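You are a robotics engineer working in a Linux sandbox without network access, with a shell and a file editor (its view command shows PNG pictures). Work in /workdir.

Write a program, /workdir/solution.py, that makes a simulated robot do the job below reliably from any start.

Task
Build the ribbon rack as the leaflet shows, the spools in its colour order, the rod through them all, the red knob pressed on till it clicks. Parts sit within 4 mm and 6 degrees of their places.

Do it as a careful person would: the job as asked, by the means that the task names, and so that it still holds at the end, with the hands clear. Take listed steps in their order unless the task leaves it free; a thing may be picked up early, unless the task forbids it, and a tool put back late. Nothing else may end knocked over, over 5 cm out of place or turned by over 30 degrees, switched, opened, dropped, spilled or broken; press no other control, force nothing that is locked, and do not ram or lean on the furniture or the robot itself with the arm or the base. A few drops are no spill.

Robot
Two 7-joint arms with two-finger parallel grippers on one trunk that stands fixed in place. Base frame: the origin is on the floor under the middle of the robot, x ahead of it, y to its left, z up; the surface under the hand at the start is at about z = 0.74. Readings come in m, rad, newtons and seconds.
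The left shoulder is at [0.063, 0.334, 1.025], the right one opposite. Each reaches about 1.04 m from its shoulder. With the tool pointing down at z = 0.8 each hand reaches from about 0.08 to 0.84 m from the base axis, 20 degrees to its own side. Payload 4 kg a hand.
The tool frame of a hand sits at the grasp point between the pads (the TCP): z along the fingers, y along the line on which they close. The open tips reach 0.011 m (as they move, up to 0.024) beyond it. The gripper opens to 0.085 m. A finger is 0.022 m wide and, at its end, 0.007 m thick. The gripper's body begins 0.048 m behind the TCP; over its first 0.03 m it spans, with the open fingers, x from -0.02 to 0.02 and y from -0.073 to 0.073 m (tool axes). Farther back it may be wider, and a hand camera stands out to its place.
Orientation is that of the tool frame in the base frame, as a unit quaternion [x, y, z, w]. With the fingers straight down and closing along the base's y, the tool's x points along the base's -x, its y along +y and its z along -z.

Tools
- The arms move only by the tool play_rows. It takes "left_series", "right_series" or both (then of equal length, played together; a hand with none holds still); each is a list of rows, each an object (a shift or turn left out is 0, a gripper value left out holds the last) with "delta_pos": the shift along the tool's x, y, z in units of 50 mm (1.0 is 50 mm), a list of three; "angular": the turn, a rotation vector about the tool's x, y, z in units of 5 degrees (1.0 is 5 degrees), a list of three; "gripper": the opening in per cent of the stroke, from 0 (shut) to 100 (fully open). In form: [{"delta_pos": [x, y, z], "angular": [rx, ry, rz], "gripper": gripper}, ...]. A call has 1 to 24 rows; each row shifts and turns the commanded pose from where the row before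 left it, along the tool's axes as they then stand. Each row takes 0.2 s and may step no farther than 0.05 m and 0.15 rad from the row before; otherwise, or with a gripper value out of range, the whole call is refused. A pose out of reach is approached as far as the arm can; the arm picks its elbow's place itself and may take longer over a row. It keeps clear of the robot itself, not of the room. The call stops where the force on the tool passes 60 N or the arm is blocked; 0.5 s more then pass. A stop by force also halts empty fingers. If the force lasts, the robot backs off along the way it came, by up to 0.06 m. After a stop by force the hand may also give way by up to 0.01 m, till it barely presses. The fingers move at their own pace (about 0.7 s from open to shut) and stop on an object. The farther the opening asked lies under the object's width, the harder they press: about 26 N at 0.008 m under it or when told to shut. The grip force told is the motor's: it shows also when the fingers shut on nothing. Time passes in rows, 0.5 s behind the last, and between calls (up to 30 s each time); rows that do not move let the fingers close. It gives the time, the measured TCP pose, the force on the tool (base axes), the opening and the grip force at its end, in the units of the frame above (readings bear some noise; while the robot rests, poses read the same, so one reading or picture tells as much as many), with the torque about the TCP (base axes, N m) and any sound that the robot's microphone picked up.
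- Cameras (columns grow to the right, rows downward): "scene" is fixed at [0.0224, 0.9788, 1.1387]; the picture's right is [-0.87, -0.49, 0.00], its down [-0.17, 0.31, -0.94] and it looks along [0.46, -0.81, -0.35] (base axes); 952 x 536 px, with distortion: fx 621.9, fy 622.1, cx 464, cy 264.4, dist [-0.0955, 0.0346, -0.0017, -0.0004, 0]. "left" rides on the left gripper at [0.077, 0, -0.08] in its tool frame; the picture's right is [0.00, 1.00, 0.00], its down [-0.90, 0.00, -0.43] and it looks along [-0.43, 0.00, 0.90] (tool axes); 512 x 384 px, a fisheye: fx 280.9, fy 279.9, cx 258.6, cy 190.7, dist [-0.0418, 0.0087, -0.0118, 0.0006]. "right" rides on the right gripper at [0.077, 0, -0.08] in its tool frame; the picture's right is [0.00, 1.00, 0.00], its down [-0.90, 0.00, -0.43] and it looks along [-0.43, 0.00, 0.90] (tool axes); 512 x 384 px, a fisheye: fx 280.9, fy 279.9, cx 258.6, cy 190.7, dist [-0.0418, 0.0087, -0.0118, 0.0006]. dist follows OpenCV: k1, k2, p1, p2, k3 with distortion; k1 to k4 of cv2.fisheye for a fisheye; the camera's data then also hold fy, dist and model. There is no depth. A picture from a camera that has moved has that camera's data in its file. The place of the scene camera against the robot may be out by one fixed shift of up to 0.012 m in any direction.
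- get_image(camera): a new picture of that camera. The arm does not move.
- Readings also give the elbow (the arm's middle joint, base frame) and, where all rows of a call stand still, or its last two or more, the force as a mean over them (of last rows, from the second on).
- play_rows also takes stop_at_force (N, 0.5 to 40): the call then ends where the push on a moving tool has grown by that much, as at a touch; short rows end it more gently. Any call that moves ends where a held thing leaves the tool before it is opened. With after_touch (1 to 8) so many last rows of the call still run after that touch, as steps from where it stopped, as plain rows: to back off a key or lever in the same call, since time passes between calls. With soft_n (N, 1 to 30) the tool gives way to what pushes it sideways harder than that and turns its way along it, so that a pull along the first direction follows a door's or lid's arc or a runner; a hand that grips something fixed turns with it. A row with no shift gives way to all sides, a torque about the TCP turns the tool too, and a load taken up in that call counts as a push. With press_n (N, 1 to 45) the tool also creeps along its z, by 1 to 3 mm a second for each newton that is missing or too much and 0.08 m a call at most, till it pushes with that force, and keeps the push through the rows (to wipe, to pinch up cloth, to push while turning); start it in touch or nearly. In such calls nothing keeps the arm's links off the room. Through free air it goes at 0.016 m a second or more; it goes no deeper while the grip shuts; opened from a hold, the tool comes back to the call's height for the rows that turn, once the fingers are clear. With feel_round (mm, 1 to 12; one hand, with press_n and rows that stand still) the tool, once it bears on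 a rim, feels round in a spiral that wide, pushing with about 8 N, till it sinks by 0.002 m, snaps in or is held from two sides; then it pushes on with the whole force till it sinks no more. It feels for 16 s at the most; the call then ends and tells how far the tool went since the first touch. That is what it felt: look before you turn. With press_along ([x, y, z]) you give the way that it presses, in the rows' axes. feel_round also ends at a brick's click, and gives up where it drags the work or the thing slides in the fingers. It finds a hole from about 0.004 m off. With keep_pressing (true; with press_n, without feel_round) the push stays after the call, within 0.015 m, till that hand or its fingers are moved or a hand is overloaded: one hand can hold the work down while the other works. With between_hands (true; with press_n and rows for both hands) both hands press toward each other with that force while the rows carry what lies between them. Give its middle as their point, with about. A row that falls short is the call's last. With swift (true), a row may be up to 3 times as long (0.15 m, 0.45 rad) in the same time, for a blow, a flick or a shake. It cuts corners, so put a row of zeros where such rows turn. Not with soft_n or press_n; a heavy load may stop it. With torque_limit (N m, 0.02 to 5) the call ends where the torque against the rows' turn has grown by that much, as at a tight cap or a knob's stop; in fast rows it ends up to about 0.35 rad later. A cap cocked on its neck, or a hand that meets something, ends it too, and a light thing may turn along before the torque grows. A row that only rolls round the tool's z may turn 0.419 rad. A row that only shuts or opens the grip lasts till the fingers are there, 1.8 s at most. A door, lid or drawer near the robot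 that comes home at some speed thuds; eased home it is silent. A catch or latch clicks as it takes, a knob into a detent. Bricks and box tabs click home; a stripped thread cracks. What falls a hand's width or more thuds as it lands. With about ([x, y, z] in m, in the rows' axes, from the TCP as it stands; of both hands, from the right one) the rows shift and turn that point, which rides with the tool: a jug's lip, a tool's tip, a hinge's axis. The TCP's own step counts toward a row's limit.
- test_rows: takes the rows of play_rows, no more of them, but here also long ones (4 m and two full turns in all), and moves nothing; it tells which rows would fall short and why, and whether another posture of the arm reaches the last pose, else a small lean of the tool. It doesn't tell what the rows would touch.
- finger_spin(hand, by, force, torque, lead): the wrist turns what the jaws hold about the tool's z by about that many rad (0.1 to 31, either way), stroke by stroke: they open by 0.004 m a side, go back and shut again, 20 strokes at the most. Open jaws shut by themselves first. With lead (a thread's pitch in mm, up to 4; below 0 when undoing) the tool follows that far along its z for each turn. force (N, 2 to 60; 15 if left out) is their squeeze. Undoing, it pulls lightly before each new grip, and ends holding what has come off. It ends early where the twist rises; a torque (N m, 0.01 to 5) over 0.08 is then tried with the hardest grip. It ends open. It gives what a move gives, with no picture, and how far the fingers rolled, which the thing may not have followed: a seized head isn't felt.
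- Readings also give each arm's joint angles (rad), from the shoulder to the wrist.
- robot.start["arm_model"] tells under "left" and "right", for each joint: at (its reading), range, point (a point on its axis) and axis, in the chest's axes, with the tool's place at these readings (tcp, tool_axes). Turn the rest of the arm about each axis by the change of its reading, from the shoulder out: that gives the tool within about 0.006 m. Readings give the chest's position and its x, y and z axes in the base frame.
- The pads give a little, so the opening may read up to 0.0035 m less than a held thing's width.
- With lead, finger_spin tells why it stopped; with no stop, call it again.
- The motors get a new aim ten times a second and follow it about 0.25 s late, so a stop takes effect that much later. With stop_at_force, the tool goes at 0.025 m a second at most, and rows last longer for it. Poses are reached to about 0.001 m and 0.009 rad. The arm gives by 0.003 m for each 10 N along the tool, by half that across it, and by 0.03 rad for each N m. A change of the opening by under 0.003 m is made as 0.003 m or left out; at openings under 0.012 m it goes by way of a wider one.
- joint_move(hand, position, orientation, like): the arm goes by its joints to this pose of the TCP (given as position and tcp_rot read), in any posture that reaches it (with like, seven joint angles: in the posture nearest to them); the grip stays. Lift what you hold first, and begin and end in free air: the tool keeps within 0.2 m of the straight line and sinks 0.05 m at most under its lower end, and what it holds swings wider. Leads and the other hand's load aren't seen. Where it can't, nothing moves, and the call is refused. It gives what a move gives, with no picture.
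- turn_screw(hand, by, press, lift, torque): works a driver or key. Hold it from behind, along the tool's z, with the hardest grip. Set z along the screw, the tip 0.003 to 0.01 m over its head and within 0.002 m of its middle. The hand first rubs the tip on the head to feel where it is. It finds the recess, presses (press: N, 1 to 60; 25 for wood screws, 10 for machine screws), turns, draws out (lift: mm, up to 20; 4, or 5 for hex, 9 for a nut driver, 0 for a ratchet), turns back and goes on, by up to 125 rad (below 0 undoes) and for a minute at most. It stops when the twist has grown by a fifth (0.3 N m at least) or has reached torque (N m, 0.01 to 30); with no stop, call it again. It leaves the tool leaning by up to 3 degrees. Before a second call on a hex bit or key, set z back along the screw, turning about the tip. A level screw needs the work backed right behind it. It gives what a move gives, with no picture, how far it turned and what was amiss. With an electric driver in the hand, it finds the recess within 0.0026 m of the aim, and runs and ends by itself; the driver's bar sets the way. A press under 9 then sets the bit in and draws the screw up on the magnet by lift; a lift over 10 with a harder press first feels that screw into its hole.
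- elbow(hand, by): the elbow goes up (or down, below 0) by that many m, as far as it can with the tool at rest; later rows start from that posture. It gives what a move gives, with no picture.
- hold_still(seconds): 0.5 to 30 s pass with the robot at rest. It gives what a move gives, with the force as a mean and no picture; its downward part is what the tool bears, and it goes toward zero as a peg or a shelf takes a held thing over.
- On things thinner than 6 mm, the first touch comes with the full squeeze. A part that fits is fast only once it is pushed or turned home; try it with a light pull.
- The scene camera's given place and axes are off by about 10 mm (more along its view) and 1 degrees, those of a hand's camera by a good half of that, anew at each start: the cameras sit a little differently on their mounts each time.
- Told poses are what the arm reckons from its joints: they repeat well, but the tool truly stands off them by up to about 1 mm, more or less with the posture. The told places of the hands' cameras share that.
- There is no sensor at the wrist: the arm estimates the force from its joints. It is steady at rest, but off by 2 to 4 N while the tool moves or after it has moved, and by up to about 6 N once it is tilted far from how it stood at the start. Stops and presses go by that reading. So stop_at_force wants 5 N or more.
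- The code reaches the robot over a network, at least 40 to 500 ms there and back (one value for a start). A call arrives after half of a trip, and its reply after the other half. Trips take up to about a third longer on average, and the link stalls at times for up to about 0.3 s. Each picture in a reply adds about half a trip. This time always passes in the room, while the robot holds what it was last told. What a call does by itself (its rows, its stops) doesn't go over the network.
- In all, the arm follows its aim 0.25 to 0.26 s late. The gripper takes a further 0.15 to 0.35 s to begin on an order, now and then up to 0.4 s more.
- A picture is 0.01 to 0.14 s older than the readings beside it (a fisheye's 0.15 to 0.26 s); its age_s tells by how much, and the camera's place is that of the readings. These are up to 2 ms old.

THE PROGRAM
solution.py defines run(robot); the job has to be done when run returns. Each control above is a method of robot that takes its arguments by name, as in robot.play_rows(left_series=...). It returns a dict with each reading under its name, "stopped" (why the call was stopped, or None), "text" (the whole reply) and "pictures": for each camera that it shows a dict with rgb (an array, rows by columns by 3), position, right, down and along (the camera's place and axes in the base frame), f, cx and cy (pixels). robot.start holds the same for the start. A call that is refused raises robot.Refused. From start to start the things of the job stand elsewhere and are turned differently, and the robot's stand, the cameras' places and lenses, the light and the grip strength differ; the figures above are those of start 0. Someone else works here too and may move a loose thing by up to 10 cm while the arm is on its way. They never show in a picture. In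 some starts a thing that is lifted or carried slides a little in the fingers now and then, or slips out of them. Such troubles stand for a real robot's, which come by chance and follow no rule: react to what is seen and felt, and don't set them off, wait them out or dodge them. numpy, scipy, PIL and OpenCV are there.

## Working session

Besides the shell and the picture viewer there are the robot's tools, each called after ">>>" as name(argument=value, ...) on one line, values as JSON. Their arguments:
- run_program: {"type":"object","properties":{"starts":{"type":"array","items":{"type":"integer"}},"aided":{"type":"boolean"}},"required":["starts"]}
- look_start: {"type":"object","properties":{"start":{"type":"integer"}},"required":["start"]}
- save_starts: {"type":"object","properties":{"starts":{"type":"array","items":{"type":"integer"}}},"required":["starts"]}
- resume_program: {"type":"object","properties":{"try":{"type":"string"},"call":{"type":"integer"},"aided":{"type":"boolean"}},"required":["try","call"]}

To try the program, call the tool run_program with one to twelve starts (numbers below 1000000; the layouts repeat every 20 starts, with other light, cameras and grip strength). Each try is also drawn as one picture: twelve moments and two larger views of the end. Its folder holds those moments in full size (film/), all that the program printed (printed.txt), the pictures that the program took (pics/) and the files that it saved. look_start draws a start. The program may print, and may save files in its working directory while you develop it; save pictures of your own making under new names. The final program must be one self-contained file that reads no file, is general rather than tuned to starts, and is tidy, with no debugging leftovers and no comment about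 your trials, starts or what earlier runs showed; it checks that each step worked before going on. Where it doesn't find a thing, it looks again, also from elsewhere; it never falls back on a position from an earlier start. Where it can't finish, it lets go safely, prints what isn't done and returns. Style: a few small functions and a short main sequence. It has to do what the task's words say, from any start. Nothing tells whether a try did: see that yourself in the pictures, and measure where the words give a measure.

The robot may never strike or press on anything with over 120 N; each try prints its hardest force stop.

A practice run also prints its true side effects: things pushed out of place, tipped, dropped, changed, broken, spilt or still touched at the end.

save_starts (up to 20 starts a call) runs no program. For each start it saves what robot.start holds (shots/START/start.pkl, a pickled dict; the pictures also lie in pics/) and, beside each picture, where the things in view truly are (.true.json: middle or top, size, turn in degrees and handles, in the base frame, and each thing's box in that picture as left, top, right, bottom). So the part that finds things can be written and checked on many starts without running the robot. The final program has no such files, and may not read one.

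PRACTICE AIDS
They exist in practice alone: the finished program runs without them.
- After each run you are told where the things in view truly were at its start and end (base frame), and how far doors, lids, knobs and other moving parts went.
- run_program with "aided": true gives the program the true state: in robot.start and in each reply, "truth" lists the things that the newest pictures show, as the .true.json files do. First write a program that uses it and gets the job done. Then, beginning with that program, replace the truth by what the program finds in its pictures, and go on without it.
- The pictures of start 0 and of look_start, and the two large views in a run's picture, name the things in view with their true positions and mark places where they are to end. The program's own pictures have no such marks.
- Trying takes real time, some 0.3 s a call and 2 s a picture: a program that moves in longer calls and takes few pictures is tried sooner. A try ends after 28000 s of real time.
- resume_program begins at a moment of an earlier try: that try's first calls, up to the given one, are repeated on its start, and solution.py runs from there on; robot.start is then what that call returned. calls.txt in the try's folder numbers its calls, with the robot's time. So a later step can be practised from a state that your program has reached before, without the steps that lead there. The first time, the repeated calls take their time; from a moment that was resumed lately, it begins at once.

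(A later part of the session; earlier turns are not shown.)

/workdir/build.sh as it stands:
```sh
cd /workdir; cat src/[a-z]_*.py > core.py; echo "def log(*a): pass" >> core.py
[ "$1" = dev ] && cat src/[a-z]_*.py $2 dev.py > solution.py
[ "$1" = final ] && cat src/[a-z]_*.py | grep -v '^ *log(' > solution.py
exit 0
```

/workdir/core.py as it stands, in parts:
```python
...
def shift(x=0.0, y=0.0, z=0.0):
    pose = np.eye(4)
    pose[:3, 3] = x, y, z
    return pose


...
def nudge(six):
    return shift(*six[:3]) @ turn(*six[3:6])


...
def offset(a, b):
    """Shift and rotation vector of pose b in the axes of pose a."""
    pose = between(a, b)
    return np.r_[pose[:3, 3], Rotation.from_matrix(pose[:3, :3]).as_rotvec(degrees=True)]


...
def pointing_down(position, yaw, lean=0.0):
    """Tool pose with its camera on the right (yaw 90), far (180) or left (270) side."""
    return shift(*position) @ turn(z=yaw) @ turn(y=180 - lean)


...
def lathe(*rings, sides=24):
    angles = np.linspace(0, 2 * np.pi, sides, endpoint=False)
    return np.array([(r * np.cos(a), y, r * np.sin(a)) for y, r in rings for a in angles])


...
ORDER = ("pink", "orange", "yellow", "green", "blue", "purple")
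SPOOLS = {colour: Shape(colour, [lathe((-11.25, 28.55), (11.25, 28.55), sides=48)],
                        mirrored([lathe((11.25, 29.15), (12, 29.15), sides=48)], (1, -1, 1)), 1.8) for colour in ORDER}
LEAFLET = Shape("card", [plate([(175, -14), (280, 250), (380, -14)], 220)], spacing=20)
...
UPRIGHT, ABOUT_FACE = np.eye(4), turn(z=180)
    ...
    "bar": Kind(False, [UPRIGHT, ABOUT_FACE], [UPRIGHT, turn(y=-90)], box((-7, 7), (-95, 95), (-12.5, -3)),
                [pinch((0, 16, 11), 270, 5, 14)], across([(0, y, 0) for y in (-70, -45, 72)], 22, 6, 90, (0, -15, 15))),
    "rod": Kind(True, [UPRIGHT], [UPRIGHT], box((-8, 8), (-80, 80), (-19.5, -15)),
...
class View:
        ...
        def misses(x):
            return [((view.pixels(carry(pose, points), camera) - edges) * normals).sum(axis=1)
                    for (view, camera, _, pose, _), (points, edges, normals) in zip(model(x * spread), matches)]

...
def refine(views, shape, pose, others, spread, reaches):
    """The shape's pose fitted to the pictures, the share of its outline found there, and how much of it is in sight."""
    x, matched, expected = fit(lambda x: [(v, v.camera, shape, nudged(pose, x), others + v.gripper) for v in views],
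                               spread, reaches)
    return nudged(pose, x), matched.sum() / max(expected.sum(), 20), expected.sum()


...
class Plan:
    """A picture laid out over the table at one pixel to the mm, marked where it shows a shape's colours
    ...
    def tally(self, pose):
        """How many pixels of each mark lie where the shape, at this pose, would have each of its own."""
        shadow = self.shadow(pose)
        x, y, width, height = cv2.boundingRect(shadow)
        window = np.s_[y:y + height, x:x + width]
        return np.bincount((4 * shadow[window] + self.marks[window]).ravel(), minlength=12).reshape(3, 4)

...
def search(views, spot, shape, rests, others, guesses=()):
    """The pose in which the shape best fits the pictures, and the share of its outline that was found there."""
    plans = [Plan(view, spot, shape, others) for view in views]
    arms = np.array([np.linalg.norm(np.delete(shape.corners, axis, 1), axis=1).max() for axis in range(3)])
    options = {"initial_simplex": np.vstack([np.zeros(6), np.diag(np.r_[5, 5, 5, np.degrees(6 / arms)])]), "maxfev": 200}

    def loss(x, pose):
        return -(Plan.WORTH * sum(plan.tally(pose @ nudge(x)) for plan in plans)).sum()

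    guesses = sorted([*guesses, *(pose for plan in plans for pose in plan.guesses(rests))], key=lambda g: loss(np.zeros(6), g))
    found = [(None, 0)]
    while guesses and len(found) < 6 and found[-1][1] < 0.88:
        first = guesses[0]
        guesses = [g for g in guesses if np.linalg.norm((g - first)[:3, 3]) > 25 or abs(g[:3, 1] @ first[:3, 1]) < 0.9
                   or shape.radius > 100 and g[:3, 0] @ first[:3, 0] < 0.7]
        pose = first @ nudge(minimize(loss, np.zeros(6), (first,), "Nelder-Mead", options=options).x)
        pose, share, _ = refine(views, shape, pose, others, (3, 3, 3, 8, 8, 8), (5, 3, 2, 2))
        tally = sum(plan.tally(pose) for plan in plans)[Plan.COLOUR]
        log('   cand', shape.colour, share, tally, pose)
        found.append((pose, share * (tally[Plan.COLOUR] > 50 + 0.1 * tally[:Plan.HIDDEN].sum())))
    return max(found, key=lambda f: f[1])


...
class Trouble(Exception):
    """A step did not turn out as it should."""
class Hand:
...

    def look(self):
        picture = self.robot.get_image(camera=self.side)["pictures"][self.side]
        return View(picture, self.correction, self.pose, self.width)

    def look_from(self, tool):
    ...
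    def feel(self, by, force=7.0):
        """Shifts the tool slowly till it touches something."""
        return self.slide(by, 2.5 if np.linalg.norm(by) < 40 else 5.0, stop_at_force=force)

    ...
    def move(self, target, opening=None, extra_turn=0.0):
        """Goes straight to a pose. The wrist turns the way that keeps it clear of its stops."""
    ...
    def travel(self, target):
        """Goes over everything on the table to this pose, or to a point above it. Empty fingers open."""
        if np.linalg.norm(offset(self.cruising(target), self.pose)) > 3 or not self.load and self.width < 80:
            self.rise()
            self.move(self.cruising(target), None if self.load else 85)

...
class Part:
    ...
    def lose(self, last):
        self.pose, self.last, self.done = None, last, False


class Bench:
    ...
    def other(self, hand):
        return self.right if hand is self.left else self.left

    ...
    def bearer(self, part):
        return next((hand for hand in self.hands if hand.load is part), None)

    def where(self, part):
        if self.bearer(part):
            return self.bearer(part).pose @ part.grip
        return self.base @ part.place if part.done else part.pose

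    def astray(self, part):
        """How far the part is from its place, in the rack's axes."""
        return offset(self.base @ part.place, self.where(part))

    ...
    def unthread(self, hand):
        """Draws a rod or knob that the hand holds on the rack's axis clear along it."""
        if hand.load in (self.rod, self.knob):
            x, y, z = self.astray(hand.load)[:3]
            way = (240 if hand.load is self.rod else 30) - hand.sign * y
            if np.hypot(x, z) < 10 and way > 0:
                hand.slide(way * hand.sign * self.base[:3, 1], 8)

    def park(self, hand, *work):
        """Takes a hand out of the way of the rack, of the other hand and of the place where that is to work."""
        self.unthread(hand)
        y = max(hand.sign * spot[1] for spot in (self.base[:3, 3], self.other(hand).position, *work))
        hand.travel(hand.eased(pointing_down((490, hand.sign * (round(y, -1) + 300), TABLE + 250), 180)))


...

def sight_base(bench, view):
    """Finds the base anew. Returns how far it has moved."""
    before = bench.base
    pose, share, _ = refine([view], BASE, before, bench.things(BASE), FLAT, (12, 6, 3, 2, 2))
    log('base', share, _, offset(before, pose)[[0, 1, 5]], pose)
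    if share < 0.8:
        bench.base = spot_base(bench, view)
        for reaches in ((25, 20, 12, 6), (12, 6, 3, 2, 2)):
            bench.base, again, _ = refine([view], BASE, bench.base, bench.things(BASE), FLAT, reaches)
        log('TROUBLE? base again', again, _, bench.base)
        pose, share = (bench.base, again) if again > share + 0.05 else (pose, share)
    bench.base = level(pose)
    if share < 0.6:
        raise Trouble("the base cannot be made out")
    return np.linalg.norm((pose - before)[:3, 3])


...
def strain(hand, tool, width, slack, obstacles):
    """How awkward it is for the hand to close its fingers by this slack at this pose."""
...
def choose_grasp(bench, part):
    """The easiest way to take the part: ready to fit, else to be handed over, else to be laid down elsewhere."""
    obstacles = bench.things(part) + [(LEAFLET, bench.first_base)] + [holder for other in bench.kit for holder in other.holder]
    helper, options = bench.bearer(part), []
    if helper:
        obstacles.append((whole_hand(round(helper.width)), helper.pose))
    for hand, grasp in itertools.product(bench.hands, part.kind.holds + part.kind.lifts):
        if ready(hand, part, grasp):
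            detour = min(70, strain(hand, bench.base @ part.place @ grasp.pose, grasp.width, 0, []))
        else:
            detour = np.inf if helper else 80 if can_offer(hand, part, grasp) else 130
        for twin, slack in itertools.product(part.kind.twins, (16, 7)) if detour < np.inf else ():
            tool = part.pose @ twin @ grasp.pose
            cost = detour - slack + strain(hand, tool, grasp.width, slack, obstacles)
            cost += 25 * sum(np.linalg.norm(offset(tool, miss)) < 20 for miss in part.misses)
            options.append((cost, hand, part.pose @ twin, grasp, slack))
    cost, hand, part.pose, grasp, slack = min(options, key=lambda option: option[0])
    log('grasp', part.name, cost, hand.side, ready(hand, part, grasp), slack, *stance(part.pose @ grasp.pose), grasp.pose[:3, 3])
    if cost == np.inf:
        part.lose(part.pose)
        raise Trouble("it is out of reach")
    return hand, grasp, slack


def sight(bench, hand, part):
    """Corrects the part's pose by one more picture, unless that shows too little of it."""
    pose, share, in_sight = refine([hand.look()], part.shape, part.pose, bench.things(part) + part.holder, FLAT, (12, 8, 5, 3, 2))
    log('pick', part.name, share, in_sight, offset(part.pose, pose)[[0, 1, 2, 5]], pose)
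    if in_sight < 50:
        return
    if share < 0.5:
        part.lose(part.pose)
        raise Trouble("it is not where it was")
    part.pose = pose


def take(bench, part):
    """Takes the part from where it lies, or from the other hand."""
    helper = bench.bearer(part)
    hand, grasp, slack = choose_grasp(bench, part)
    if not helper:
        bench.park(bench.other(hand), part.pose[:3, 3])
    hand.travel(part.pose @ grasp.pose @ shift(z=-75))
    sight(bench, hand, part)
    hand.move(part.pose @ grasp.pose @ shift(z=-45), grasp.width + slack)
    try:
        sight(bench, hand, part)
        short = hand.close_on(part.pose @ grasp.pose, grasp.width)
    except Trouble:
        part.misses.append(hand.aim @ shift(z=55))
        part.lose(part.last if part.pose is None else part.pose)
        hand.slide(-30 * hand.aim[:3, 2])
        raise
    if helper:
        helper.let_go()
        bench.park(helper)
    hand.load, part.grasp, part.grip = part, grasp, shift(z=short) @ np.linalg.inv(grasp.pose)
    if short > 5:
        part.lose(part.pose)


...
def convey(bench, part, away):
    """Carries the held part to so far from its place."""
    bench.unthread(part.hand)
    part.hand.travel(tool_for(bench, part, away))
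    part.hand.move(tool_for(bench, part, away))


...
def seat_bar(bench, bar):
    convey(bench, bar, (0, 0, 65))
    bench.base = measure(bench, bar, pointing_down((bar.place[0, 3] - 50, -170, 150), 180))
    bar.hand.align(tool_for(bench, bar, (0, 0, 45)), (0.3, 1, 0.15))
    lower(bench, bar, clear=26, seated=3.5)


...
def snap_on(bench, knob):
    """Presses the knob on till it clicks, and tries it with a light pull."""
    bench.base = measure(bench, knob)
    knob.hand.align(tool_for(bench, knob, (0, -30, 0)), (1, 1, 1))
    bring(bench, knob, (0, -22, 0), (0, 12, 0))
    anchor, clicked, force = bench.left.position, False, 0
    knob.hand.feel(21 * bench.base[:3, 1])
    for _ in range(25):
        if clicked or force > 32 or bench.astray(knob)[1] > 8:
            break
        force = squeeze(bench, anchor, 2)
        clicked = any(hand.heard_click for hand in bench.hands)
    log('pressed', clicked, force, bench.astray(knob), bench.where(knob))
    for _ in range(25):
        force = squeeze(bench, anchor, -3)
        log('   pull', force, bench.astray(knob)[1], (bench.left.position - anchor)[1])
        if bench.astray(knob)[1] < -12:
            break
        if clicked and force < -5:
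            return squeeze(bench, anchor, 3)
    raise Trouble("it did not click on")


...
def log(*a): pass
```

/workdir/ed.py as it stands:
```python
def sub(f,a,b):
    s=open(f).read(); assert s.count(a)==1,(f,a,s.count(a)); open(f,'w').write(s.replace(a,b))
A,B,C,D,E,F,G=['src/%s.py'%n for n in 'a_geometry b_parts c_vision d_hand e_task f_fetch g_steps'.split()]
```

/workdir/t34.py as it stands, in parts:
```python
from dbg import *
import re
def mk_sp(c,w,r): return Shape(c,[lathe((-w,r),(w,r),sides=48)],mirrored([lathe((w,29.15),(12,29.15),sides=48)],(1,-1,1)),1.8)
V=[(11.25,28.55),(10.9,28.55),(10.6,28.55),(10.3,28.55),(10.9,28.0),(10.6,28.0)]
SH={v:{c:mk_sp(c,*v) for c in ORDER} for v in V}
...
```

```bash
cd /workdir && cat > e1.py <<'E'
from ed import *
sub(A,"import re\n","import re\nimport time\n")
sub(D,'''    def look(self):
''','''    def look(self):
        """Takes a picture. Pictures lag behind the readings, so the arm is given time to come to rest."""
        time.sleep(0.4)
''')
sub(G,'''    bench.unthread(part.hand)
    part.hand.travel(''','''    bench.park(bench.other(part.hand))
    bench.unthread(part.hand)
    part.hand.travel(''')
sub(G,"pointing_down((bar.place[0, 3] - 50, -170, 150), 180))","pointing_down((70, -170, 150), 180), pointing_down((-20, -170, 150), 180))")
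sub(G,'''    sight_base(bench, view)
    for y in (204, 180, 150, 120, 90, 60, 35, 14, 0):
        hand.feel(bench.base[:3, :3] @ ((0, y, 1.5 - y / 150) - bench.astray(rod)[:3]))
''','''    start, axes = hand.position, bench.base[:3, :3]
    sight_base(bench, view)
    for y in (204, 180, 150, 120, 90, 60, 35, 14, 0):
        hand.feel(start + axes @ (0, y - 224, 1.5 - y / 150) - hand.position)
''')
sub(G,'''    raise Trouble("it did not click on")''','''    knob.lose(bench.where(knob))
    raise Trouble("it did not click on")''')
sub(B,"for y in (-70, -45, 72)]","for y in (-88, -70, -45, 72, 88)]")
sub(B,"[lathe((-11.25, 28.55), (11.25, 28.55), sides=48)]","[lathe((-10.9, 28.4), (10.9, 28.4), sides=48)]")
sub(B,"lathe((11.25, 29.15), (12, 29.15)","lathe((10.9, 29.15), (12, 29.15)")
sub(F,'''            cost = detour - slack + strain(hand, tool, grasp.width, slack, obstacles)
            cost += 25 * sum(np.linalg.norm(offset(tool, miss)) < 20 for miss in part.misses)
''','''            cost = detour - slack + abs(grasp.pose[1, 3]) / 10 + strain(hand, tool, grasp.width, slack, obstacles)
            cost += 25 * sum(np.linalg.norm(offset(tool, miss)) < 15 for miss in part.misses)
''')
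sub(F,'''    if in_sight < 50:
        return
''','''    if in_sight < 50 or share < 0.5 and bench.bearer(part):
        return
''')
sub(F,'''    hand.move(part.pose @ grasp.pose @ shift(z=-45), grasp.width + slack)
''','''    tool = part.pose @ grasp.pose
    hand.move(tool @ shift(z=-45), grasp.width + slack)
''')
sub(F,"        part.misses.append(hand.aim @ shift(z=55))\n","        part.misses += [tool, tool @ ABOUT_FACE]\n")
s=open(C).read(); i=s.index("    found = [(None, 0)]")
s=s[:i]+'''    best = 0, None, 0
    for _ in range(5):
        if not guesses or best[0] > 0.85:
            break
        first = guesses[0]
        guesses = [g for g in guesses if np.linalg.norm((g - first)[:3, 3]) > 25 or abs(g[:3, 1] @ first[:3, 1]) < 0.9
                   or shape.radius > 100 and g[:3, 0] @ first[:3, 0] < 0.7]
        pose = first @ nudge(minimize(loss, np.zeros(6), (first,), "Nelder-Mead", options=options).x)
        pose, share, _ = refine(views, shape, pose, others, (3, 3, 3, 8, 8, 8), (5, 3, 2, 2))
        bare, coloured, card, hidden = tally = sum(plan.tally(pose) for plan in plans)[Plan.COLOUR]
        askew = min(abs(abs(pose[2, 1]) - abs(rest[2, 1])) for rest in rests)
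        score = share - 0.3 * (hidden / max(tally.sum(), 1) + askew)
        log('   cand', shape.colour, share, score, tally, pose)
        if score > best[0] and coloured > 50 + 0.1 * (bare + card) + 0.05 * hidden:
            best = score, pose, share
    return best[1:]
'''
open(C,'w').write(s)
E
python e1.py && sh build.sh dev && python -c "import solution"
grep -a 'rod [FT]' -A1 runs/020_start4[235]/log.txt | grep -a base | awk '{print $1,$9,$10,$12}' | sed 's/runs.020_//; s/.log.txt//' | awk 'NR%3==0'
```

```text
start42-#405 <430.8 28.6 h3.91>{ribbon
start42-#411 <430.8 28.5 h3.97>{ribbon
start42-#417 <430.9 28.5 h3.90>{ribbon
start43-#490 <538.5 177.8 h1.01>{ribbon
start43-#496 <538.4 177.8 h1.07>{ribbon
start43-#502 <538.5 177.8 h0.99>{ribbon
start45-#410 <495.8 69.5 h-3.94>{ribbon
start45-#416 <495.8 69.5 h-3.87>{ribbon
start45-#422 <495.2 69.4 h-3.44>{ribbon
```

>>> run_program(starts=[47,48,49,50,51,52,53,54,55,56,57,58], aided=true)

```text
start 47: the program ran to its end; ended at 715 s after 443 calls; force stops 0; side effects: none; picture: runs/021_start47/film.png
truly, at the start (base frame, m): ribbon rack base middle [0.545, 0.06, 0.754], turned -71.0 degrees; rack end middle [0.576, 0.438, 0.784], turned -87.0 degrees; guide bar middle [0.487, 0.384, 0.757], turned -87.0 degrees; rack end middle [0.581, 0.338, 0.784], turned -87.0 degrees; guide bar middle [0.443, 0.382, 0.757], turned -87.0 degrees; pink ribbon spool middle [0.457, -0.206, 0.775], turned -177.0 degrees; orange ribbon spool middle [0.554, -0.141, 0.775], turned -177.0 degrees; yellow ribbon spool middle [0.56, -0.261, 0.775], turned -177.0 degrees; green ribbon spool middle [0.454, -0.146, 0.775], turned -177.0 degrees; blue ribbon spool middle [0.463, -0.326, 0.775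], turned -177.0 degrees; purple ribbon spool middle [0.557, -0.201, 0.775], turned -177.0 degrees; spool rod middle [0.395, 0.379, 0.764], turned -102.0 degrees; red end knob middle [0.39, -0.179, 0.765], turned 93.0 degrees; white ribbon spool middle [0.46, -0.266, 0.775], turned -177.0 degrees; ribbon spool board middle [0.488, -0.235, 0.75], turned -87.0 degrees; rack parts board middle [0.507, 0.385, 0.75], turned -87.0 degrees
truly, at the end (base frame, m): ribbon rack base middle [0.546, 0.06, 0.754], turned -71.0 degrees; rack end middle [0.514, 0.151, 0.78], turned -71.0 degrees; guide bar middle [0.5, 0.043, 0.773], turned -71.0 degrees; rack end middle [0.578, -0.031, 0.78], turned -71.0 degrees; guide bar middle [0.592, 0.076, 0.773], turned -70.0 degrees; pink ribbon spool middle [0.522, 0.13, 0.783], turned -160.0 degrees; orange ribbon spool middle [0.532, 0.102, 0.783], turned -160.0 degrees; yellow ribbon spool middle [0.542, 0.075, 0.783], turned -161.0 degrees; green ribbon spool middle [0.551, 0.048, 0.783], turned -160.0 degrees; blue ribbon spool middle [0.56, 0.02, 0.783], turned 19.0 degrees; purple ribbon spool middle [0.57, -0.007, 0.783], turned -160.0 degrees; spool rod middle [0.544, 0.064, 0.783], turned 19.0 degrees; red end knob middle [0.584, -0.048, 0.783], turned 78.0 degrees; white ribbon spool middle [0.46, -0.266, 0.775], turned -177.0 degrees; ribbon spool board middle [0.488, -0.235, 0.75], turned -87.0 degrees; rack parts board middle [0.506, 0.385, 0.75], turned -87.0 degrees

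start 48: the program ran to its end; ended at 820 s after 495 calls; force stops 0; side effects: none; picture: runs/021_start48/film.png
truly, at the start (base frame, m): ribbon rack base middle [0.438, 0.07, 0.754], turned -94.0 degrees; rack end middle [0.472, 0.413, 0.784], turned -86.0 degrees; guide bar middle [0.384, 0.357, 0.757], turned -86.0 degrees; rack end middle [0.479, 0.313, 0.784], turned -86.0 degrees; guide bar middle [0.34, 0.354, 0.757], turned -86.0 degrees; pink ribbon spool middle [0.365, -0.188, 0.775], turned 179.0 degrees; orange ribbon spool middle [0.466, -0.13, 0.775], turned 179.0 degrees; yellow ribbon spool middle [0.464, -0.25, 0.775], turned 179.0 degrees; green ribbon spool middle [0.366, -0.128, 0.775], turned 179.0 degrees; blue ribbon spool middle [0.363, -0.308, 0.775], turned 179.0 degrees; purple ribbon spool middle [0.465, -0.19, 0.775], turned 179.0 degrees; spool rod middle [0.292, 0.351, 0.764], turned -100.0 degrees; red end knob middle [0.3, -0.157, 0.765], turned 89.0 degrees; ribbon rack leaflet middle [0.717, 0.089, 0.873], turned -104.0 degrees; white ribbon spool middle [0.364, -0.248, 0.775], turned 179.0 degrees; ribbon spool board middle [0.394, -0.218, 0.75], turned -91.0 degrees
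truly, at the end (base frame, m): ribbon rack base middle [0.438, 0.068, 0.754], turned -94.0 degrees; rack end middle [0.432, -0.028, 0.78], turned -94.0 degrees; guide bar middle [0.486, 0.064, 0.773], turned -94.0 degrees; rack end middle [0.444, 0.163, 0.78], turned -94.0 degrees; guide bar middle [0.389, 0.07, 0.773], turned -94.0 degrees; pink ribbon spool middle [0.443, 0.141, 0.783], turned 176.0 degrees; orange ribbon spool middle [0.441, 0.112, 0.783], turned 176.0 degrees; yellow ribbon spool middle [0.439, 0.083, 0.783], turned 176.0 degrees; green ribbon spool middle [0.437, 0.054, 0.783], turned 177.0 degrees; blue ribbon spool middle [0.435, 0.025, 0.783], turned 176.0 degrees; purple ribbon spool middle [0.434, -0.006, 0.783], turned 176.0 degrees; spool rod middle [0.438, 0.072, 0.783], turned 176.0 degrees; red end knob middle [0.431, -0.047, 0.783], turned -3.0 degrees; white ribbon spool middle [0.366, -0.248, 0.775], turned 179.0 degrees; rack parts board middle [0.404, 0.359, 0.75], turned -86.0 degrees; ribbon spool board middle [0.396, -0.219, 0.75], turned -91.0 degrees

start 49: the program ran to its end; ended at 724 s after 459 calls; force stops 0; side effects: none; picture: runs/021_start49/film.png
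truly, at the start (base frame, m): ribbon rack base middle [0.436, 0.039, 0.754], turned -96.0 degrees; rack end middle [0.465, 0.389, 0.784], turned -89.0 degrees; guide bar middle [0.374, 0.337, 0.757], turned -89.0 degrees; rack end middle [0.467, 0.289, 0.784], turned -89.0 degrees; guide bar middle [0.33, 0.335, 0.757], turned -89.0 degrees; pink ribbon spool middle [0.369, -0.246, 0.775], turned 175.0 degrees; orange ribbon spool middle [0.474, -0.195, 0.775], turned 175.0 degrees; yellow ribbon spool middle [0.464, -0.314, 0.775], turned 175.0 degrees; green ribbon spool middle [0.375, -0.186, 0.775], turned 175.0 degrees; blue ribbon spool middle [0.359, -0.365, 0.775], turned 175.0 degrees; purple ribbon spool middle [0.469, -0.254, 0.775], turned 175.0 degrees; spool rod middle [0.282, 0.334, 0.764], turned -103.0 degrees; red end knob middle [0.306, -0.21, 0.765], turned 85.0 degrees; white ribbon spool middle [0.364, -0.305, 0.775], turned 175.0 degrees; ribbon rack leaflet middle [0.706, 0.01, 0.873], turned -84.0 degrees; ribbon spool board middle [0.396, -0.278, 0.75], turned -95.0 degrees
truly, at the end (base frame, m): ribbon rack base middle [0.437, 0.037, 0.754], turned -96.0 degrees; rack end middle [0.447, 0.132, 0.78], turned -96.0 degrees; guide bar middle [0.485, 0.031, 0.773], turned 84.0 degrees; rack end middle [0.426, -0.059, 0.78], turned -96.0 degrees; guide bar middle [0.388, 0.042, 0.773], turned 84.0 degrees; pink ribbon spool middle [0.445, 0.11, 0.783], turned 174.0 degrees; orange ribbon spool middle [0.442, 0.081, 0.783], turned 174.0 degrees; yellow ribbon spool middle [0.439, 0.052, 0.782], turned 173.0 degrees; green ribbon spool middle [0.435, 0.023, 0.783], turned 174.0 degrees; blue ribbon spool middle [0.431, -0.006, 0.783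], turned -6.0 degrees; purple ribbon spool middle [0.43, -0.034, 0.783], turned 174.0 degrees; spool rod middle [0.437, 0.041, 0.783], turned -6.0 degrees; red end knob middle [0.424, -0.077, 0.783], turned -6.0 degrees; white ribbon spool middle [0.363, -0.305, 0.775], turned -5.0 degrees; ribbon spool board middle [0.396, -0.278, 0.75], turned -95.0 degrees; rack parts board middle [0.393, 0.337, 0.75], turned -89.0 degrees

start 50: the program ran to its end; ended at 719 s after 459 calls; force stops 0; side effects: none; picture: runs/021_start50/film.png
truly, at the start (base frame, m): ribbon rack base middle [0.421, 0.11, 0.754], turned -105.0 degrees; rack end middle [0.468, 0.452, 0.784], turned -91.0 degrees; guide bar middle [0.375, 0.404, 0.757], turned -91.0 degrees; rack end middle [0.466, 0.352, 0.784], turned -91.0 degrees; guide bar middle [0.331, 0.405, 0.757], turned -91.0 degrees; pink ribbon spool middle [0.349, -0.183, 0.775], turned -157.0 degrees; orange ribbon spool middle [0.418, -0.089, 0.775], turned -157.0 degrees; yellow ribbon spool middle [0.465, -0.2, 0.775], turned -157.0 degrees; green ribbon spool middle [0.326, -0.128, 0.775], turned -157.0 degrees; blue ribbon spool middle [0.396, -0.294, 0.775], turned -157.0 degrees; purple ribbon spool middle [0.441, -0.144, 0.775], turned -157.0 degrees; spool rod middle [0.283, 0.406, 0.764], turned -105.0 degrees; red end knob middle [0.277, -0.182, 0.765], turned 113.0 degrees; white ribbon spool middle [0.373, -0.239, 0.775], turned -157.0 degrees; ribbon spool board middle [0.388, -0.2, 0.75], turned -67.0 degrees; ribbon rack leaflet middle [0.71, 0.11, 0.873], turned -96.0 degrees
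truly, at the end (base frame, m): ribbon rack base middle [0.421, 0.108, 0.754], turned -105.0 degrees; rack end middle [0.397, 0.015, 0.78], turned -105.0 degrees; guide bar middle [0.373, 0.12, 0.773], turned -105.0 degrees; rack end middle [0.445, 0.201, 0.78], turned -105.0 degrees; guide bar middle [0.468, 0.095, 0.773], turned -105.0 degrees; pink ribbon spool middle [0.44, 0.179, 0.783], turned 165.0 degrees; orange ribbon spool middle [0.433, 0.151, 0.783], turned 165.0 degrees; yellow ribbon spool middle [0.424, 0.123, 0.783], turned -15.0 degrees; green ribbon spool middle [0.418, 0.095, 0.783], turned 165.0 degrees; blue ribbon spool middle [0.41, 0.067, 0.783], turned -15.0 degrees; purple ribbon spool middle [0.403, 0.039, 0.783], turned 166.0 degrees; spool rod middle [0.422, 0.112, 0.783], turned -14.0 degrees; red end knob middle [0.393, -0.003, 0.783], turned 165.0 degrees; white ribbon spool middle [0.371, -0.239, 0.775], turned 23.0 degrees; rack parts board middle [0.395, 0.404, 0.75], turned -91.0 degrees; ribbon spool board middle [0.388, -0.2, 0.75], turned -67.0 degrees

start 51: the program ran to its end; ended at 853 s after 488 calls; force stops 0; side effects: none; picture: runs/021_start51/film.png
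truly, at the start (base frame, m): ribbon rack base middle [0.44, 0.072, 0.754], turned -87.0 degrees; rack end middle [0.482, 0.415, 0.784], turned -91.0 degrees; guide bar middle [0.389, 0.365, 0.757], turned -91.0 degrees; rack end middle [0.481, 0.315, 0.784], turned -91.0 degrees; guide bar middle [0.345, 0.366, 0.757], turned -91.0 degrees; pink ribbon spool middle [0.352, -0.202, 0.775], turned -166.0 degrees; orange ribbon spool middle [0.435, -0.12, 0.775], turned -166.0 degrees; yellow ribbon spool middle [0.463, -0.237, 0.775], turned -166.0 degrees; green ribbon spool middle [0.337, -0.144, 0.775], turned -166.0 degrees; blue ribbon spool middle [0.38, -0.319, 0.775], turned -166.0 degrees; purple ribbon spool middle [0.449, -0.178, 0.775], turned -166.0 degrees; spool rod middle [0.297, 0.366, 0.764], turned -105.0 degrees; red end knob middle [0.281, -0.189, 0.765], turned 104.0 degrees; white ribbon spool middle [0.366, -0.26, 0.775], turned -166.0 degrees; rack parts board middle [0.409, 0.365, 0.75], turned -91.0 degrees; ribbon rack leaflet middle [0.733, 0.077, 0.873], turned -85.0 degrees
truly, at the end (base frame, m): ribbon rack base middle [0.443, 0.075, 0.754], turned -87.0 degrees; rack end middle [0.448, -0.022, 0.78], turned -87.0 degrees; guide bar middle [0.492, 0.076, 0.773], turned -87.0 degrees; rack end middle [0.439, 0.17, 0.78], turned -87.0 degrees; guide bar middle [0.395, 0.071, 0.773], turned -87.0 degrees; pink ribbon spool middle [0.44, 0.148, 0.782], turned -177.0 degrees; orange ribbon spool middle [0.441, 0.118, 0.783], turned -177.0 degrees; yellow ribbon spool middle [0.441, 0.09, 0.783], turned 3.0 degrees; green ribbon spool middle [0.444, 0.061, 0.783], turned -178.0 degrees; blue ribbon spool middle [0.444, 0.03, 0.783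], turned 3.0 degrees; purple ribbon spool middle [0.447, 0.003, 0.783], turned -177.0 degrees; spool rod middle [0.444, 0.078, 0.783], turned -177.0 degrees; red end knob middle [0.449, -0.041, 0.783], turned 4.0 degrees; white ribbon spool middle [0.364, -0.261, 0.775], turned 14.0 degrees; rack parts board middle [0.409, 0.365, 0.75], turned -90.0 degrees; ribbon spool board middle [0.386, -0.224, 0.75], turned -76.0 degrees

start 52: the program ran to its end; ended at 720 s after 457 calls; force stops 0; side effects: none; picture: runs/021_start52/film.png
truly, at the start (base frame, m): ribbon rack base middle [0.472, 0.133, 0.754], turned -80.0 degrees; rack end middle [0.525, 0.48, 0.784], turned -91.0 degrees; guide bar middle [0.432, 0.431, 0.757], turned -91.0 degrees; rack end middle [0.524, 0.38, 0.784], turned -91.0 degrees; guide bar middle [0.388, 0.432, 0.757], turned -91.0 degrees; pink ribbon spool middle [0.402, -0.171, 0.775], turned -166.0 degrees; orange ribbon spool middle [0.484, -0.088, 0.775], turned -166.0 degrees; yellow ribbon spool middle [0.514, -0.205, 0.775], turned -166.0 degrees; green ribbon spool middle [0.387, -0.113, 0.775], turned -166.0 degrees; blue ribbon spool middle [0.431, -0.287, 0.775], turned -166.0 degrees; purple ribbon spool middle [0.499, -0.147, 0.775], turned -166.0 degrees; spool rod middle [0.34, 0.433, 0.764], turned -105.0 degrees; red end knob middle [0.331, -0.158, 0.765], turned 105.0 degrees; white ribbon spool middle [0.417, -0.229, 0.775], turned -166.0 degrees; rack parts board middle [0.452, 0.431, 0.75], turned -91.0 degrees; ribbon spool board middle [0.438, -0.193, 0.75], turned -76.0 degrees
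truly, at the end (base frame, m): ribbon rack base middle [0.472, 0.132, 0.754], turned -80.0 degrees; rack end middle [0.455, 0.226, 0.78], turned -80.0 degrees; guide bar middle [0.423, 0.123, 0.773], turned -80.0 degrees; rack end middle [0.489, 0.037, 0.78], turned -80.0 degrees; guide bar middle [0.52, 0.14, 0.773], turned -80.0 degrees; pink ribbon spool middle [0.46, 0.205, 0.783], turned -170.0 degrees; orange ribbon spool middle [0.465, 0.176, 0.783], turned -170.0 degrees; yellow ribbon spool middle [0.47, 0.147, 0.783], turned -170.0 degrees; green ribbon spool middle [0.475, 0.119, 0.783], turned -170.0 degrees; blue ribbon spool middle [0.479, 0.09, 0.783], turned 10.0 degrees; purple ribbon spool middle [0.485, 0.062, 0.783], turned -170.0 degrees; spool rod middle [0.471, 0.136, 0.783], turned 10.0 degrees; red end knob middle [0.492, 0.019, 0.783], turned -171.0 degrees; white ribbon spool middle [0.415, -0.23, 0.775], turned 14.0 degrees; rack parts board middle [0.451, 0.431, 0.75], turned -91.0 degrees; ribbon spool board middle [0.437, -0.193, 0.75], turned -76.0 degrees

start 53: the program ran to its end; ended at 35 s after 23 calls; force stops 0; side effects: none; picture: runs/021_start53/film.png
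truly, at the start (base frame, m): ribbon rack base middle [0.541, 0.064, 0.754], turned -99.0 degrees; rack end middle [0.565, 0.444, 0.784], turned -85.0 degrees; guide bar middle [0.478, 0.386, 0.757], turned -85.0 degrees; rack end middle [0.574, 0.345, 0.784], turned -85.0 degrees; guide bar middle [0.434, 0.382, 0.757], turned -85.0 degrees; pink ribbon spool middle [0.466, -0.201, 0.775], turned 159.0 degrees; orange ribbon spool middle [0.581, -0.18, 0.775], turned 159.0 degrees; yellow ribbon spool middle [0.538, -0.292, 0.775], turned 159.0 degrees; green ribbon spool middle [0.488, -0.145, 0.775], turned 159.0 degrees; blue ribbon spool middle [0.424, -0.313, 0.775], turned 159.0 degrees; purple ribbon spool middle [0.56, -0.236, 0.775], turned 159.0 degrees; spool rod middle [0.387, 0.377, 0.764], turned -99.0 degrees; red end knob middle [0.416, -0.149, 0.765], turned 70.0 degrees; white ribbon spool middle [0.445, -0.257, 0.775], turned 159.0 degrees; ribbon spool board middle [0.483, -0.239, 0.75], turned -111.0 degrees; rack parts board middle [0.498, 0.388, 0.75], turned -85.0 degrees
truly, at the end (base frame, m): ribbon rack base middle [0.541, 0.064, 0.754], turned -99.0 degrees; rack end middle [0.565, 0.444, 0.784], turned -85.0 degrees; guide bar middle [0.478, 0.386, 0.757], turned -85.0 degrees; rack end middle [0.574, 0.345, 0.784], turned -85.0 degrees; guide bar middle [0.434, 0.382, 0.757], turned -85.0 degrees; pink ribbon spool middle [0.466, -0.201, 0.775], turned 159.0 degrees; orange ribbon spool middle [0.581, -0.18, 0.775], turned 159.0 degrees; yellow ribbon spool middle [0.538, -0.292, 0.775], turned 159.0 degrees; green ribbon spool middle [0.488, -0.145, 0.775], turned 159.0 degrees; blue ribbon spool middle [0.424, -0.313, 0.775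], turned 159.0 degrees; purple ribbon spool middle [0.56, -0.236, 0.775], turned 159.0 degrees; spool rod middle [0.387, 0.377, 0.764], turned -99.0 degrees; red end knob middle [0.416, -0.149, 0.765], turned 70.0 degrees; white ribbon spool middle [0.445, -0.257, 0.775], turned 159.0 degrees; ribbon spool board middle [0.483, -0.239, 0.75], turned -111.0 degrees; rack parts board middle [0.498, 0.388, 0.75], turned -85.0 degrees
Stopped: the base is nowhere to be seen
Not fitted: right end, left end, pink spool, orange spool, yellow spool, green spool, blue spool, purple spool, far bar, near bar, rod, knob

start 54: the program ran to its end; ended at 790 s after 466 calls; force stops 0; side effects: none; picture: runs/021_start54/film.png
truly, at the start (base frame, m): ribbon rack base middle [0.445, 0.062, 0.754], turned -93.0 degrees; rack end middle [0.469, 0.437, 0.784], turned -79.0 degrees; guide bar middle [0.389, 0.371, 0.757], turned -79.0 degrees; rack end middle [0.488, 0.339, 0.784], turned -79.0 degrees; guide bar middle [0.345, 0.362, 0.757], turned -79.0 degrees; pink ribbon spool middle [0.38, -0.2, 0.775], turned 167.0 degrees; orange ribbon spool middle [0.491, -0.164, 0.775], turned 167.0 degrees; yellow ribbon spool middle [0.465, -0.281, 0.775], turned 167.0 degrees; green ribbon spool middle [0.394, -0.142, 0.775], turned 167.0 degrees; blue ribbon spool middle [0.354, -0.317, 0.775], turned 167.0 degrees; purple ribbon spool middle [0.478, -0.222, 0.775], turned 167.0 degrees; spool rod middle [0.298, 0.353, 0.764], turned -93.0 degrees; red end knob middle [0.323, -0.156, 0.765], turned 78.0 degrees; white ribbon spool middle [0.367, -0.259, 0.775], turned 167.0 degrees; ribbon rack leaflet middle [0.708, 0.074, 0.873], turned -91.0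 degrees; ribbon spool board middle [0.402, -0.236, 0.75], turned -103.0 degrees
truly, at the end (base frame, m): ribbon rack base middle [0.514, 0.061, 0.754], turned -93.0 degrees; rack end middle [0.519, 0.157, 0.78], turned -93.0 degrees; guide bar middle [0.563, 0.057, 0.773], turned 87.0 degrees; rack end middle [0.509, -0.035, 0.78], turned -93.0 degrees; guide bar middle [0.465, 0.063, 0.773], turned 87.0 degrees; pink ribbon spool middle [0.519, 0.134, 0.783], turned 177.0 degrees; orange ribbon spool middle [0.517, 0.106, 0.783], turned 177.0 degrees; yellow ribbon spool middle [0.516, 0.077, 0.783], turned 177.0 degrees; green ribbon spool middle [0.514, 0.048, 0.783], turned 177.0 degrees; blue ribbon spool middle [0.512, 0.019, 0.783], turned 177.0 degrees; purple ribbon spool middle [0.511, -0.01, 0.783], turned 177.0 degrees; spool rod middle [0.514, 0.066, 0.783], turned -3.0 degrees; red end knob middle [0.507, -0.053, 0.783], turned -3.0 degrees; white ribbon spool middle [0.369, -0.259, 0.775], turned 167.0 degrees; ribbon spool board middle [0.404, -0.236, 0.75], turned -103.0 degrees; rack parts board middle [0.408, 0.375, 0.75], turned -79.0 degrees

start 55: the program ran to its end; ended at 750 s after 464 calls; force stops 0; side effects: none; picture: runs/021_start55/film.png
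truly, at the start (base frame, m): ribbon rack base middle [0.425, 0.107, 0.754], turned -95.0 degrees; rack end middle [0.473, 0.467, 0.784], turned -88.0 degrees; guide bar middle [0.383, 0.414, 0.757], turned -88.0 degrees; rack end middle [0.477, 0.367, 0.784], turned -88.0 degrees; guide bar middle [0.339, 0.413, 0.757], turned -88.0 degrees; pink ribbon spool middle [0.355, -0.148, 0.775], turned 165.0 degrees; orange ribbon spool middle [0.468, -0.117, 0.775], turned 165.0 degrees; yellow ribbon spool middle [0.436, -0.233, 0.775], turned 165.0 degrees; green ribbon spool middle [0.371, -0.091, 0.775], turned 165.0 degrees; blue ribbon spool middle [0.324, -0.264, 0.775], turned 165.0 degrees; purple ribbon spool middle [0.452, -0.175, 0.775], turned 165.0 degrees; spool rod middle [0.291, 0.411, 0.764], turned -102.0 degrees; red end knob middle [0.3, -0.102, 0.765], turned 75.0 degrees; white ribbon spool middle [0.34, -0.206, 0.775], turned 165.0 degrees; ribbon rack leaflet middle [0.697, 0.129, 0.873], turned -81.0 degrees; ribbon spool board middle [0.376, -0.185, 0.75], turned -105.0 degrees
truly, at the end (base frame, m): ribbon rack base middle [0.425, 0.107, 0.754], turned -95.0 degrees; rack end middle [0.432, 0.202, 0.78], turned -95.0 degrees; guide bar middle [0.474, 0.102, 0.773], turned -94.0 degrees; rack end middle [0.418, 0.011, 0.78], turned -95.0 degrees; guide bar middle [0.377, 0.11, 0.773], turned -94.0 degrees; pink ribbon spool middle [0.43, 0.18, 0.783], turned -5.0 degrees; orange ribbon spool middle [0.429, 0.151, 0.783], turned 175.0 degrees; yellow ribbon spool middle [0.426, 0.122, 0.783], turned -5.0 degrees; green ribbon spool middle [0.424, 0.093, 0.783], turned 175.0 degrees; blue ribbon spool middle [0.423, 0.064, 0.783],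 turned 175.0 degrees; purple ribbon spool middle [0.419, 0.036, 0.783], turned -5.0 degrees; spool rod middle [0.425, 0.111, 0.783], turned -4.0 degrees; red end knob middle [0.416, -0.008, 0.783], turned -3.0 degrees; rack parts board middle [0.404, 0.415, 0.75], turned -88.0 degrees; white ribbon spool middle [0.342, -0.207, 0.775], turned 165.0 degrees; ribbon spool board middle [0.378, -0.186, 0.75], turned -105.0 degrees

start 56: the program ran to its end; ended at 40 s after 30 calls; force stops 0; side effects: none; picture: runs/021_start56/film.png
truly, at the start (base frame, m): ribbon rack base middle [0.488, 0.011, 0.754], turned -87.0 degrees; rack end middle [0.498, 0.409, 0.784], turned -67.0 degrees; guide bar middle [0.433, 0.327, 0.757], turned -67.0 degrees; rack end middle [0.537, 0.317, 0.784], turned -67.0 degrees; guide bar middle [0.393, 0.31, 0.757], turned -67.0 degrees; pink ribbon spool middle [0.39, -0.277, 0.775], turned -160.0 degrees; orange ribbon spool middle [0.463, -0.186, 0.775], turned -160.0 degrees; yellow ribbon spool middle [0.505, -0.299, 0.775], turned -160.0 degrees; green ribbon spool middle [0.37, -0.221, 0.775], turned -160.0 degrees; blue ribbon spool middle [0.432, -0.39, 0.775], turned -160.0 degrees; purple ribbon spool middle [0.484, -0.243, 0.775], turned -160.0 degrees; spool rod middle [0.348, 0.291, 0.764], turned -81.0 degrees; red end knob middle [0.318, -0.272, 0.765], turned 111.0 degrees; white ribbon spool middle [0.411, -0.334, 0.775], turned -160.0 degrees; ribbon spool board middle [0.428, -0.295, 0.75], turned -70.0 degrees; rack parts board middle [0.452, 0.335, 0.75], turned -67.0 degrees
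truly, at the end (base frame, m): ribbon rack base middle [0.488, 0.011, 0.754], turned -87.0 degrees; rack end middle [0.498, 0.409, 0.784], turned -67.0 degrees; guide bar middle [0.433, 0.327, 0.757], turned -67.0 degrees; rack end middle [0.537, 0.317, 0.784], turned -67.0 degrees; guide bar middle [0.393, 0.31, 0.757], turned -67.0 degrees; pink ribbon spool middle [0.39, -0.277, 0.775], turned -160.0 degrees; orange ribbon spool middle [0.463, -0.186, 0.775], turned -160.0 degrees; yellow ribbon spool middle [0.505, -0.299, 0.775], turned -160.0 degrees; green ribbon spool middle [0.37, -0.221, 0.775], turned -160.0 degrees; blue ribbon spool middle [0.432, -0.39, 0.775], turned -160.0 degrees; purple ribbon spool middle [0.484, -0.243, 0.775], turned -160.0 degrees; spool rod middle [0.348, 0.291, 0.764], turned -81.0 degrees; red end knob middle [0.318, -0.272, 0.765], turned 111.0 degrees; white ribbon spool middle [0.411, -0.334, 0.775], turned -160.0 degrees; rack parts board middle [0.452, 0.335, 0.75], turned -67.0 degrees; ribbon spool board middle [0.428, -0.295, 0.75], turned -70.0 degrees
Stopped: the right hand did not get where it should
Not fitted: right end, left end, pink spool, orange spool, yellow spool, green spool, blue spool, purple spool, far bar, near bar, rod, knob

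start 57: the program ran to its end; ended at 863 s after 490 calls; force stops 0; side effects: none; picture: runs/021_start57/film.png
truly, at the start (base frame, m): ribbon rack base middle [0.541, 0.056, 0.754], turned -78.0 degrees; rack end middle [0.574, 0.407, 0.784], turned -97.0 degrees; guide bar middle [0.476, 0.369, 0.757], turned -97.0 degrees; rack end middle [0.561, 0.308, 0.784], turned -97.0 degrees; guide bar middle [0.432, 0.375, 0.757], turned -97.0 degrees; pink ribbon spool middle [0.444, -0.216, 0.775], turned -178.0 degrees; orange ribbon spool middle [0.542, -0.152, 0.775], turned -178.0 degrees; yellow ribbon spool middle [0.547, -0.272, 0.775], turned -178.0 degrees; green ribbon spool middle [0.442, -0.156, 0.775], turned -178.0 degrees; blue ribbon spool middle [0.449, -0.336, 0.775], turned -178.0 degrees; purple ribbon spool middle [0.544, -0.212, 0.775], turned -178.0 degrees; spool rod middle [0.385, 0.381, 0.764], turned -112.0 degrees; red end knob middle [0.377, -0.189, 0.765], turned 93.0 degrees; white ribbon spool middle [0.447, -0.276, 0.775], turned -178.0 degrees; ribbon spool board middle [0.475, -0.245, 0.75], turned -88.0 degrees; rack parts board middle [0.496, 0.367, 0.75], turned -97.0 degrees
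truly, at the end (base frame, m): ribbon rack base middle [0.542, 0.054, 0.754], turned -78.0 degrees; rack end middle [0.522, 0.148, 0.78], turned -78.0 degrees; guide bar middle [0.493, 0.044, 0.773], turned -78.0 degrees; rack end middle [0.561, -0.04, 0.78], turned -78.0 degrees; guide bar middle [0.589, 0.064, 0.773], turned -78.0 degrees; pink ribbon spool middle [0.528, 0.126, 0.783], turned -168.0 degrees; orange ribbon spool middle [0.533, 0.098, 0.783], turned -168.0 degrees; yellow ribbon spool middle [0.539, 0.069, 0.782], turned -168.0 degrees; green ribbon spool middle [0.545, 0.041, 0.783], turned -168.0 degrees; blue ribbon spool middle [0.549, 0.012, 0.783], turned 12.0 degrees; purple ribbon spool middle [0.556, -0.017, 0.783], turned 12.0 degrees; spool rod middle [0.54, 0.058, 0.783], turned -168.0 degrees; red end knob middle [0.565, -0.058, 0.783], turned 12.0 degrees; white ribbon spool middle [0.445, -0.276, 0.775], turned 2.0 degrees; ribbon spool board middle [0.474, -0.245, 0.75], turned -88.0 degrees; rack parts board middle [0.494, 0.366, 0.75], turned -98.0 degrees

start 58: the program ran to its end; ended at 736 s after 445 calls; force stops 0; side effects: none; picture: runs/021_start58/film.png
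truly, at the start (base frame, m): ribbon rack base middle [0.487, 0.024, 0.754], turned -80.0 degrees; rack end middle [0.511, 0.37, 0.784], turned -85.0 degrees; guide bar middle [0.423, 0.313, 0.757], turned -85.0 degrees; rack end middle [0.519, 0.27, 0.784], turned -85.0 degrees; guide bar middle [0.379, 0.309, 0.757], turned -85.0 degrees; pink ribbon spool middle [0.4, -0.244, 0.775], turned -168.0 degrees; orange ribbon spool middle [0.486, -0.165, 0.775], turned -168.0 degrees; yellow ribbon spool middle [0.511, -0.283, 0.775], turned -168.0 degrees; green ribbon spool middle [0.388, -0.185, 0.775], turned -168.0 degrees; blue ribbon spool middle [0.425, -0.362, 0.775], turned -168.0 degrees; purple ribbon spool middle [0.498, -0.224, 0.775], turned -168.0 degrees; spool rod middle [0.332, 0.305, 0.764], turned -100.0 degrees; red end knob middle [0.33, -0.228, 0.765], turned 102.0 degrees; white ribbon spool middle [0.413, -0.303, 0.775], turned -168.0 degrees; ribbon spool board middle [0.435, -0.268, 0.75], turned -78.0 degrees; rack parts board middle [0.443, 0.314, 0.75], turned -85.0 degrees
truly, at the end (base frame, m): ribbon rack base middle [0.487, 0.024, 0.754], turned -80.0 degrees; rack end middle [0.47, 0.118, 0.78], turned -80.0 degrees; guide bar middle [0.535, 0.032, 0.773], turned 100.0 degrees; rack end middle [0.504, -0.071, 0.78], turned -80.0 degrees; guide bar middle [0.439, 0.015, 0.773], turned 100.0 degrees; pink ribbon spool middle [0.473, 0.096, 0.783], turned 10.0 degrees; orange ribbon spool middle [0.48, 0.068, 0.783], turned -170.0 degrees; yellow ribbon spool middle [0.484, 0.039, 0.783], turned -171.0 degrees; green ribbon spool middle [0.49, 0.011, 0.783], turned -170.0 degrees; blue ribbon spool middle [0.493, -0.018, 0.783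], turned 10.0 degrees; purple ribbon spool middle [0.5, -0.046, 0.783], turned -170.0 degrees; spool rod middle [0.485, 0.029, 0.783], turned 10.0 degrees; red end knob middle [0.506, -0.088, 0.783], turned 10.0 degrees; white ribbon spool middle [0.414, -0.302, 0.775], turned -168.0 degrees; ribbon spool board middle [0.437, -0.267, 0.75], turned -78.0 degrees; rack parts board middle [0.441, 0.314, 0.75], turned -85.0 degrees
```

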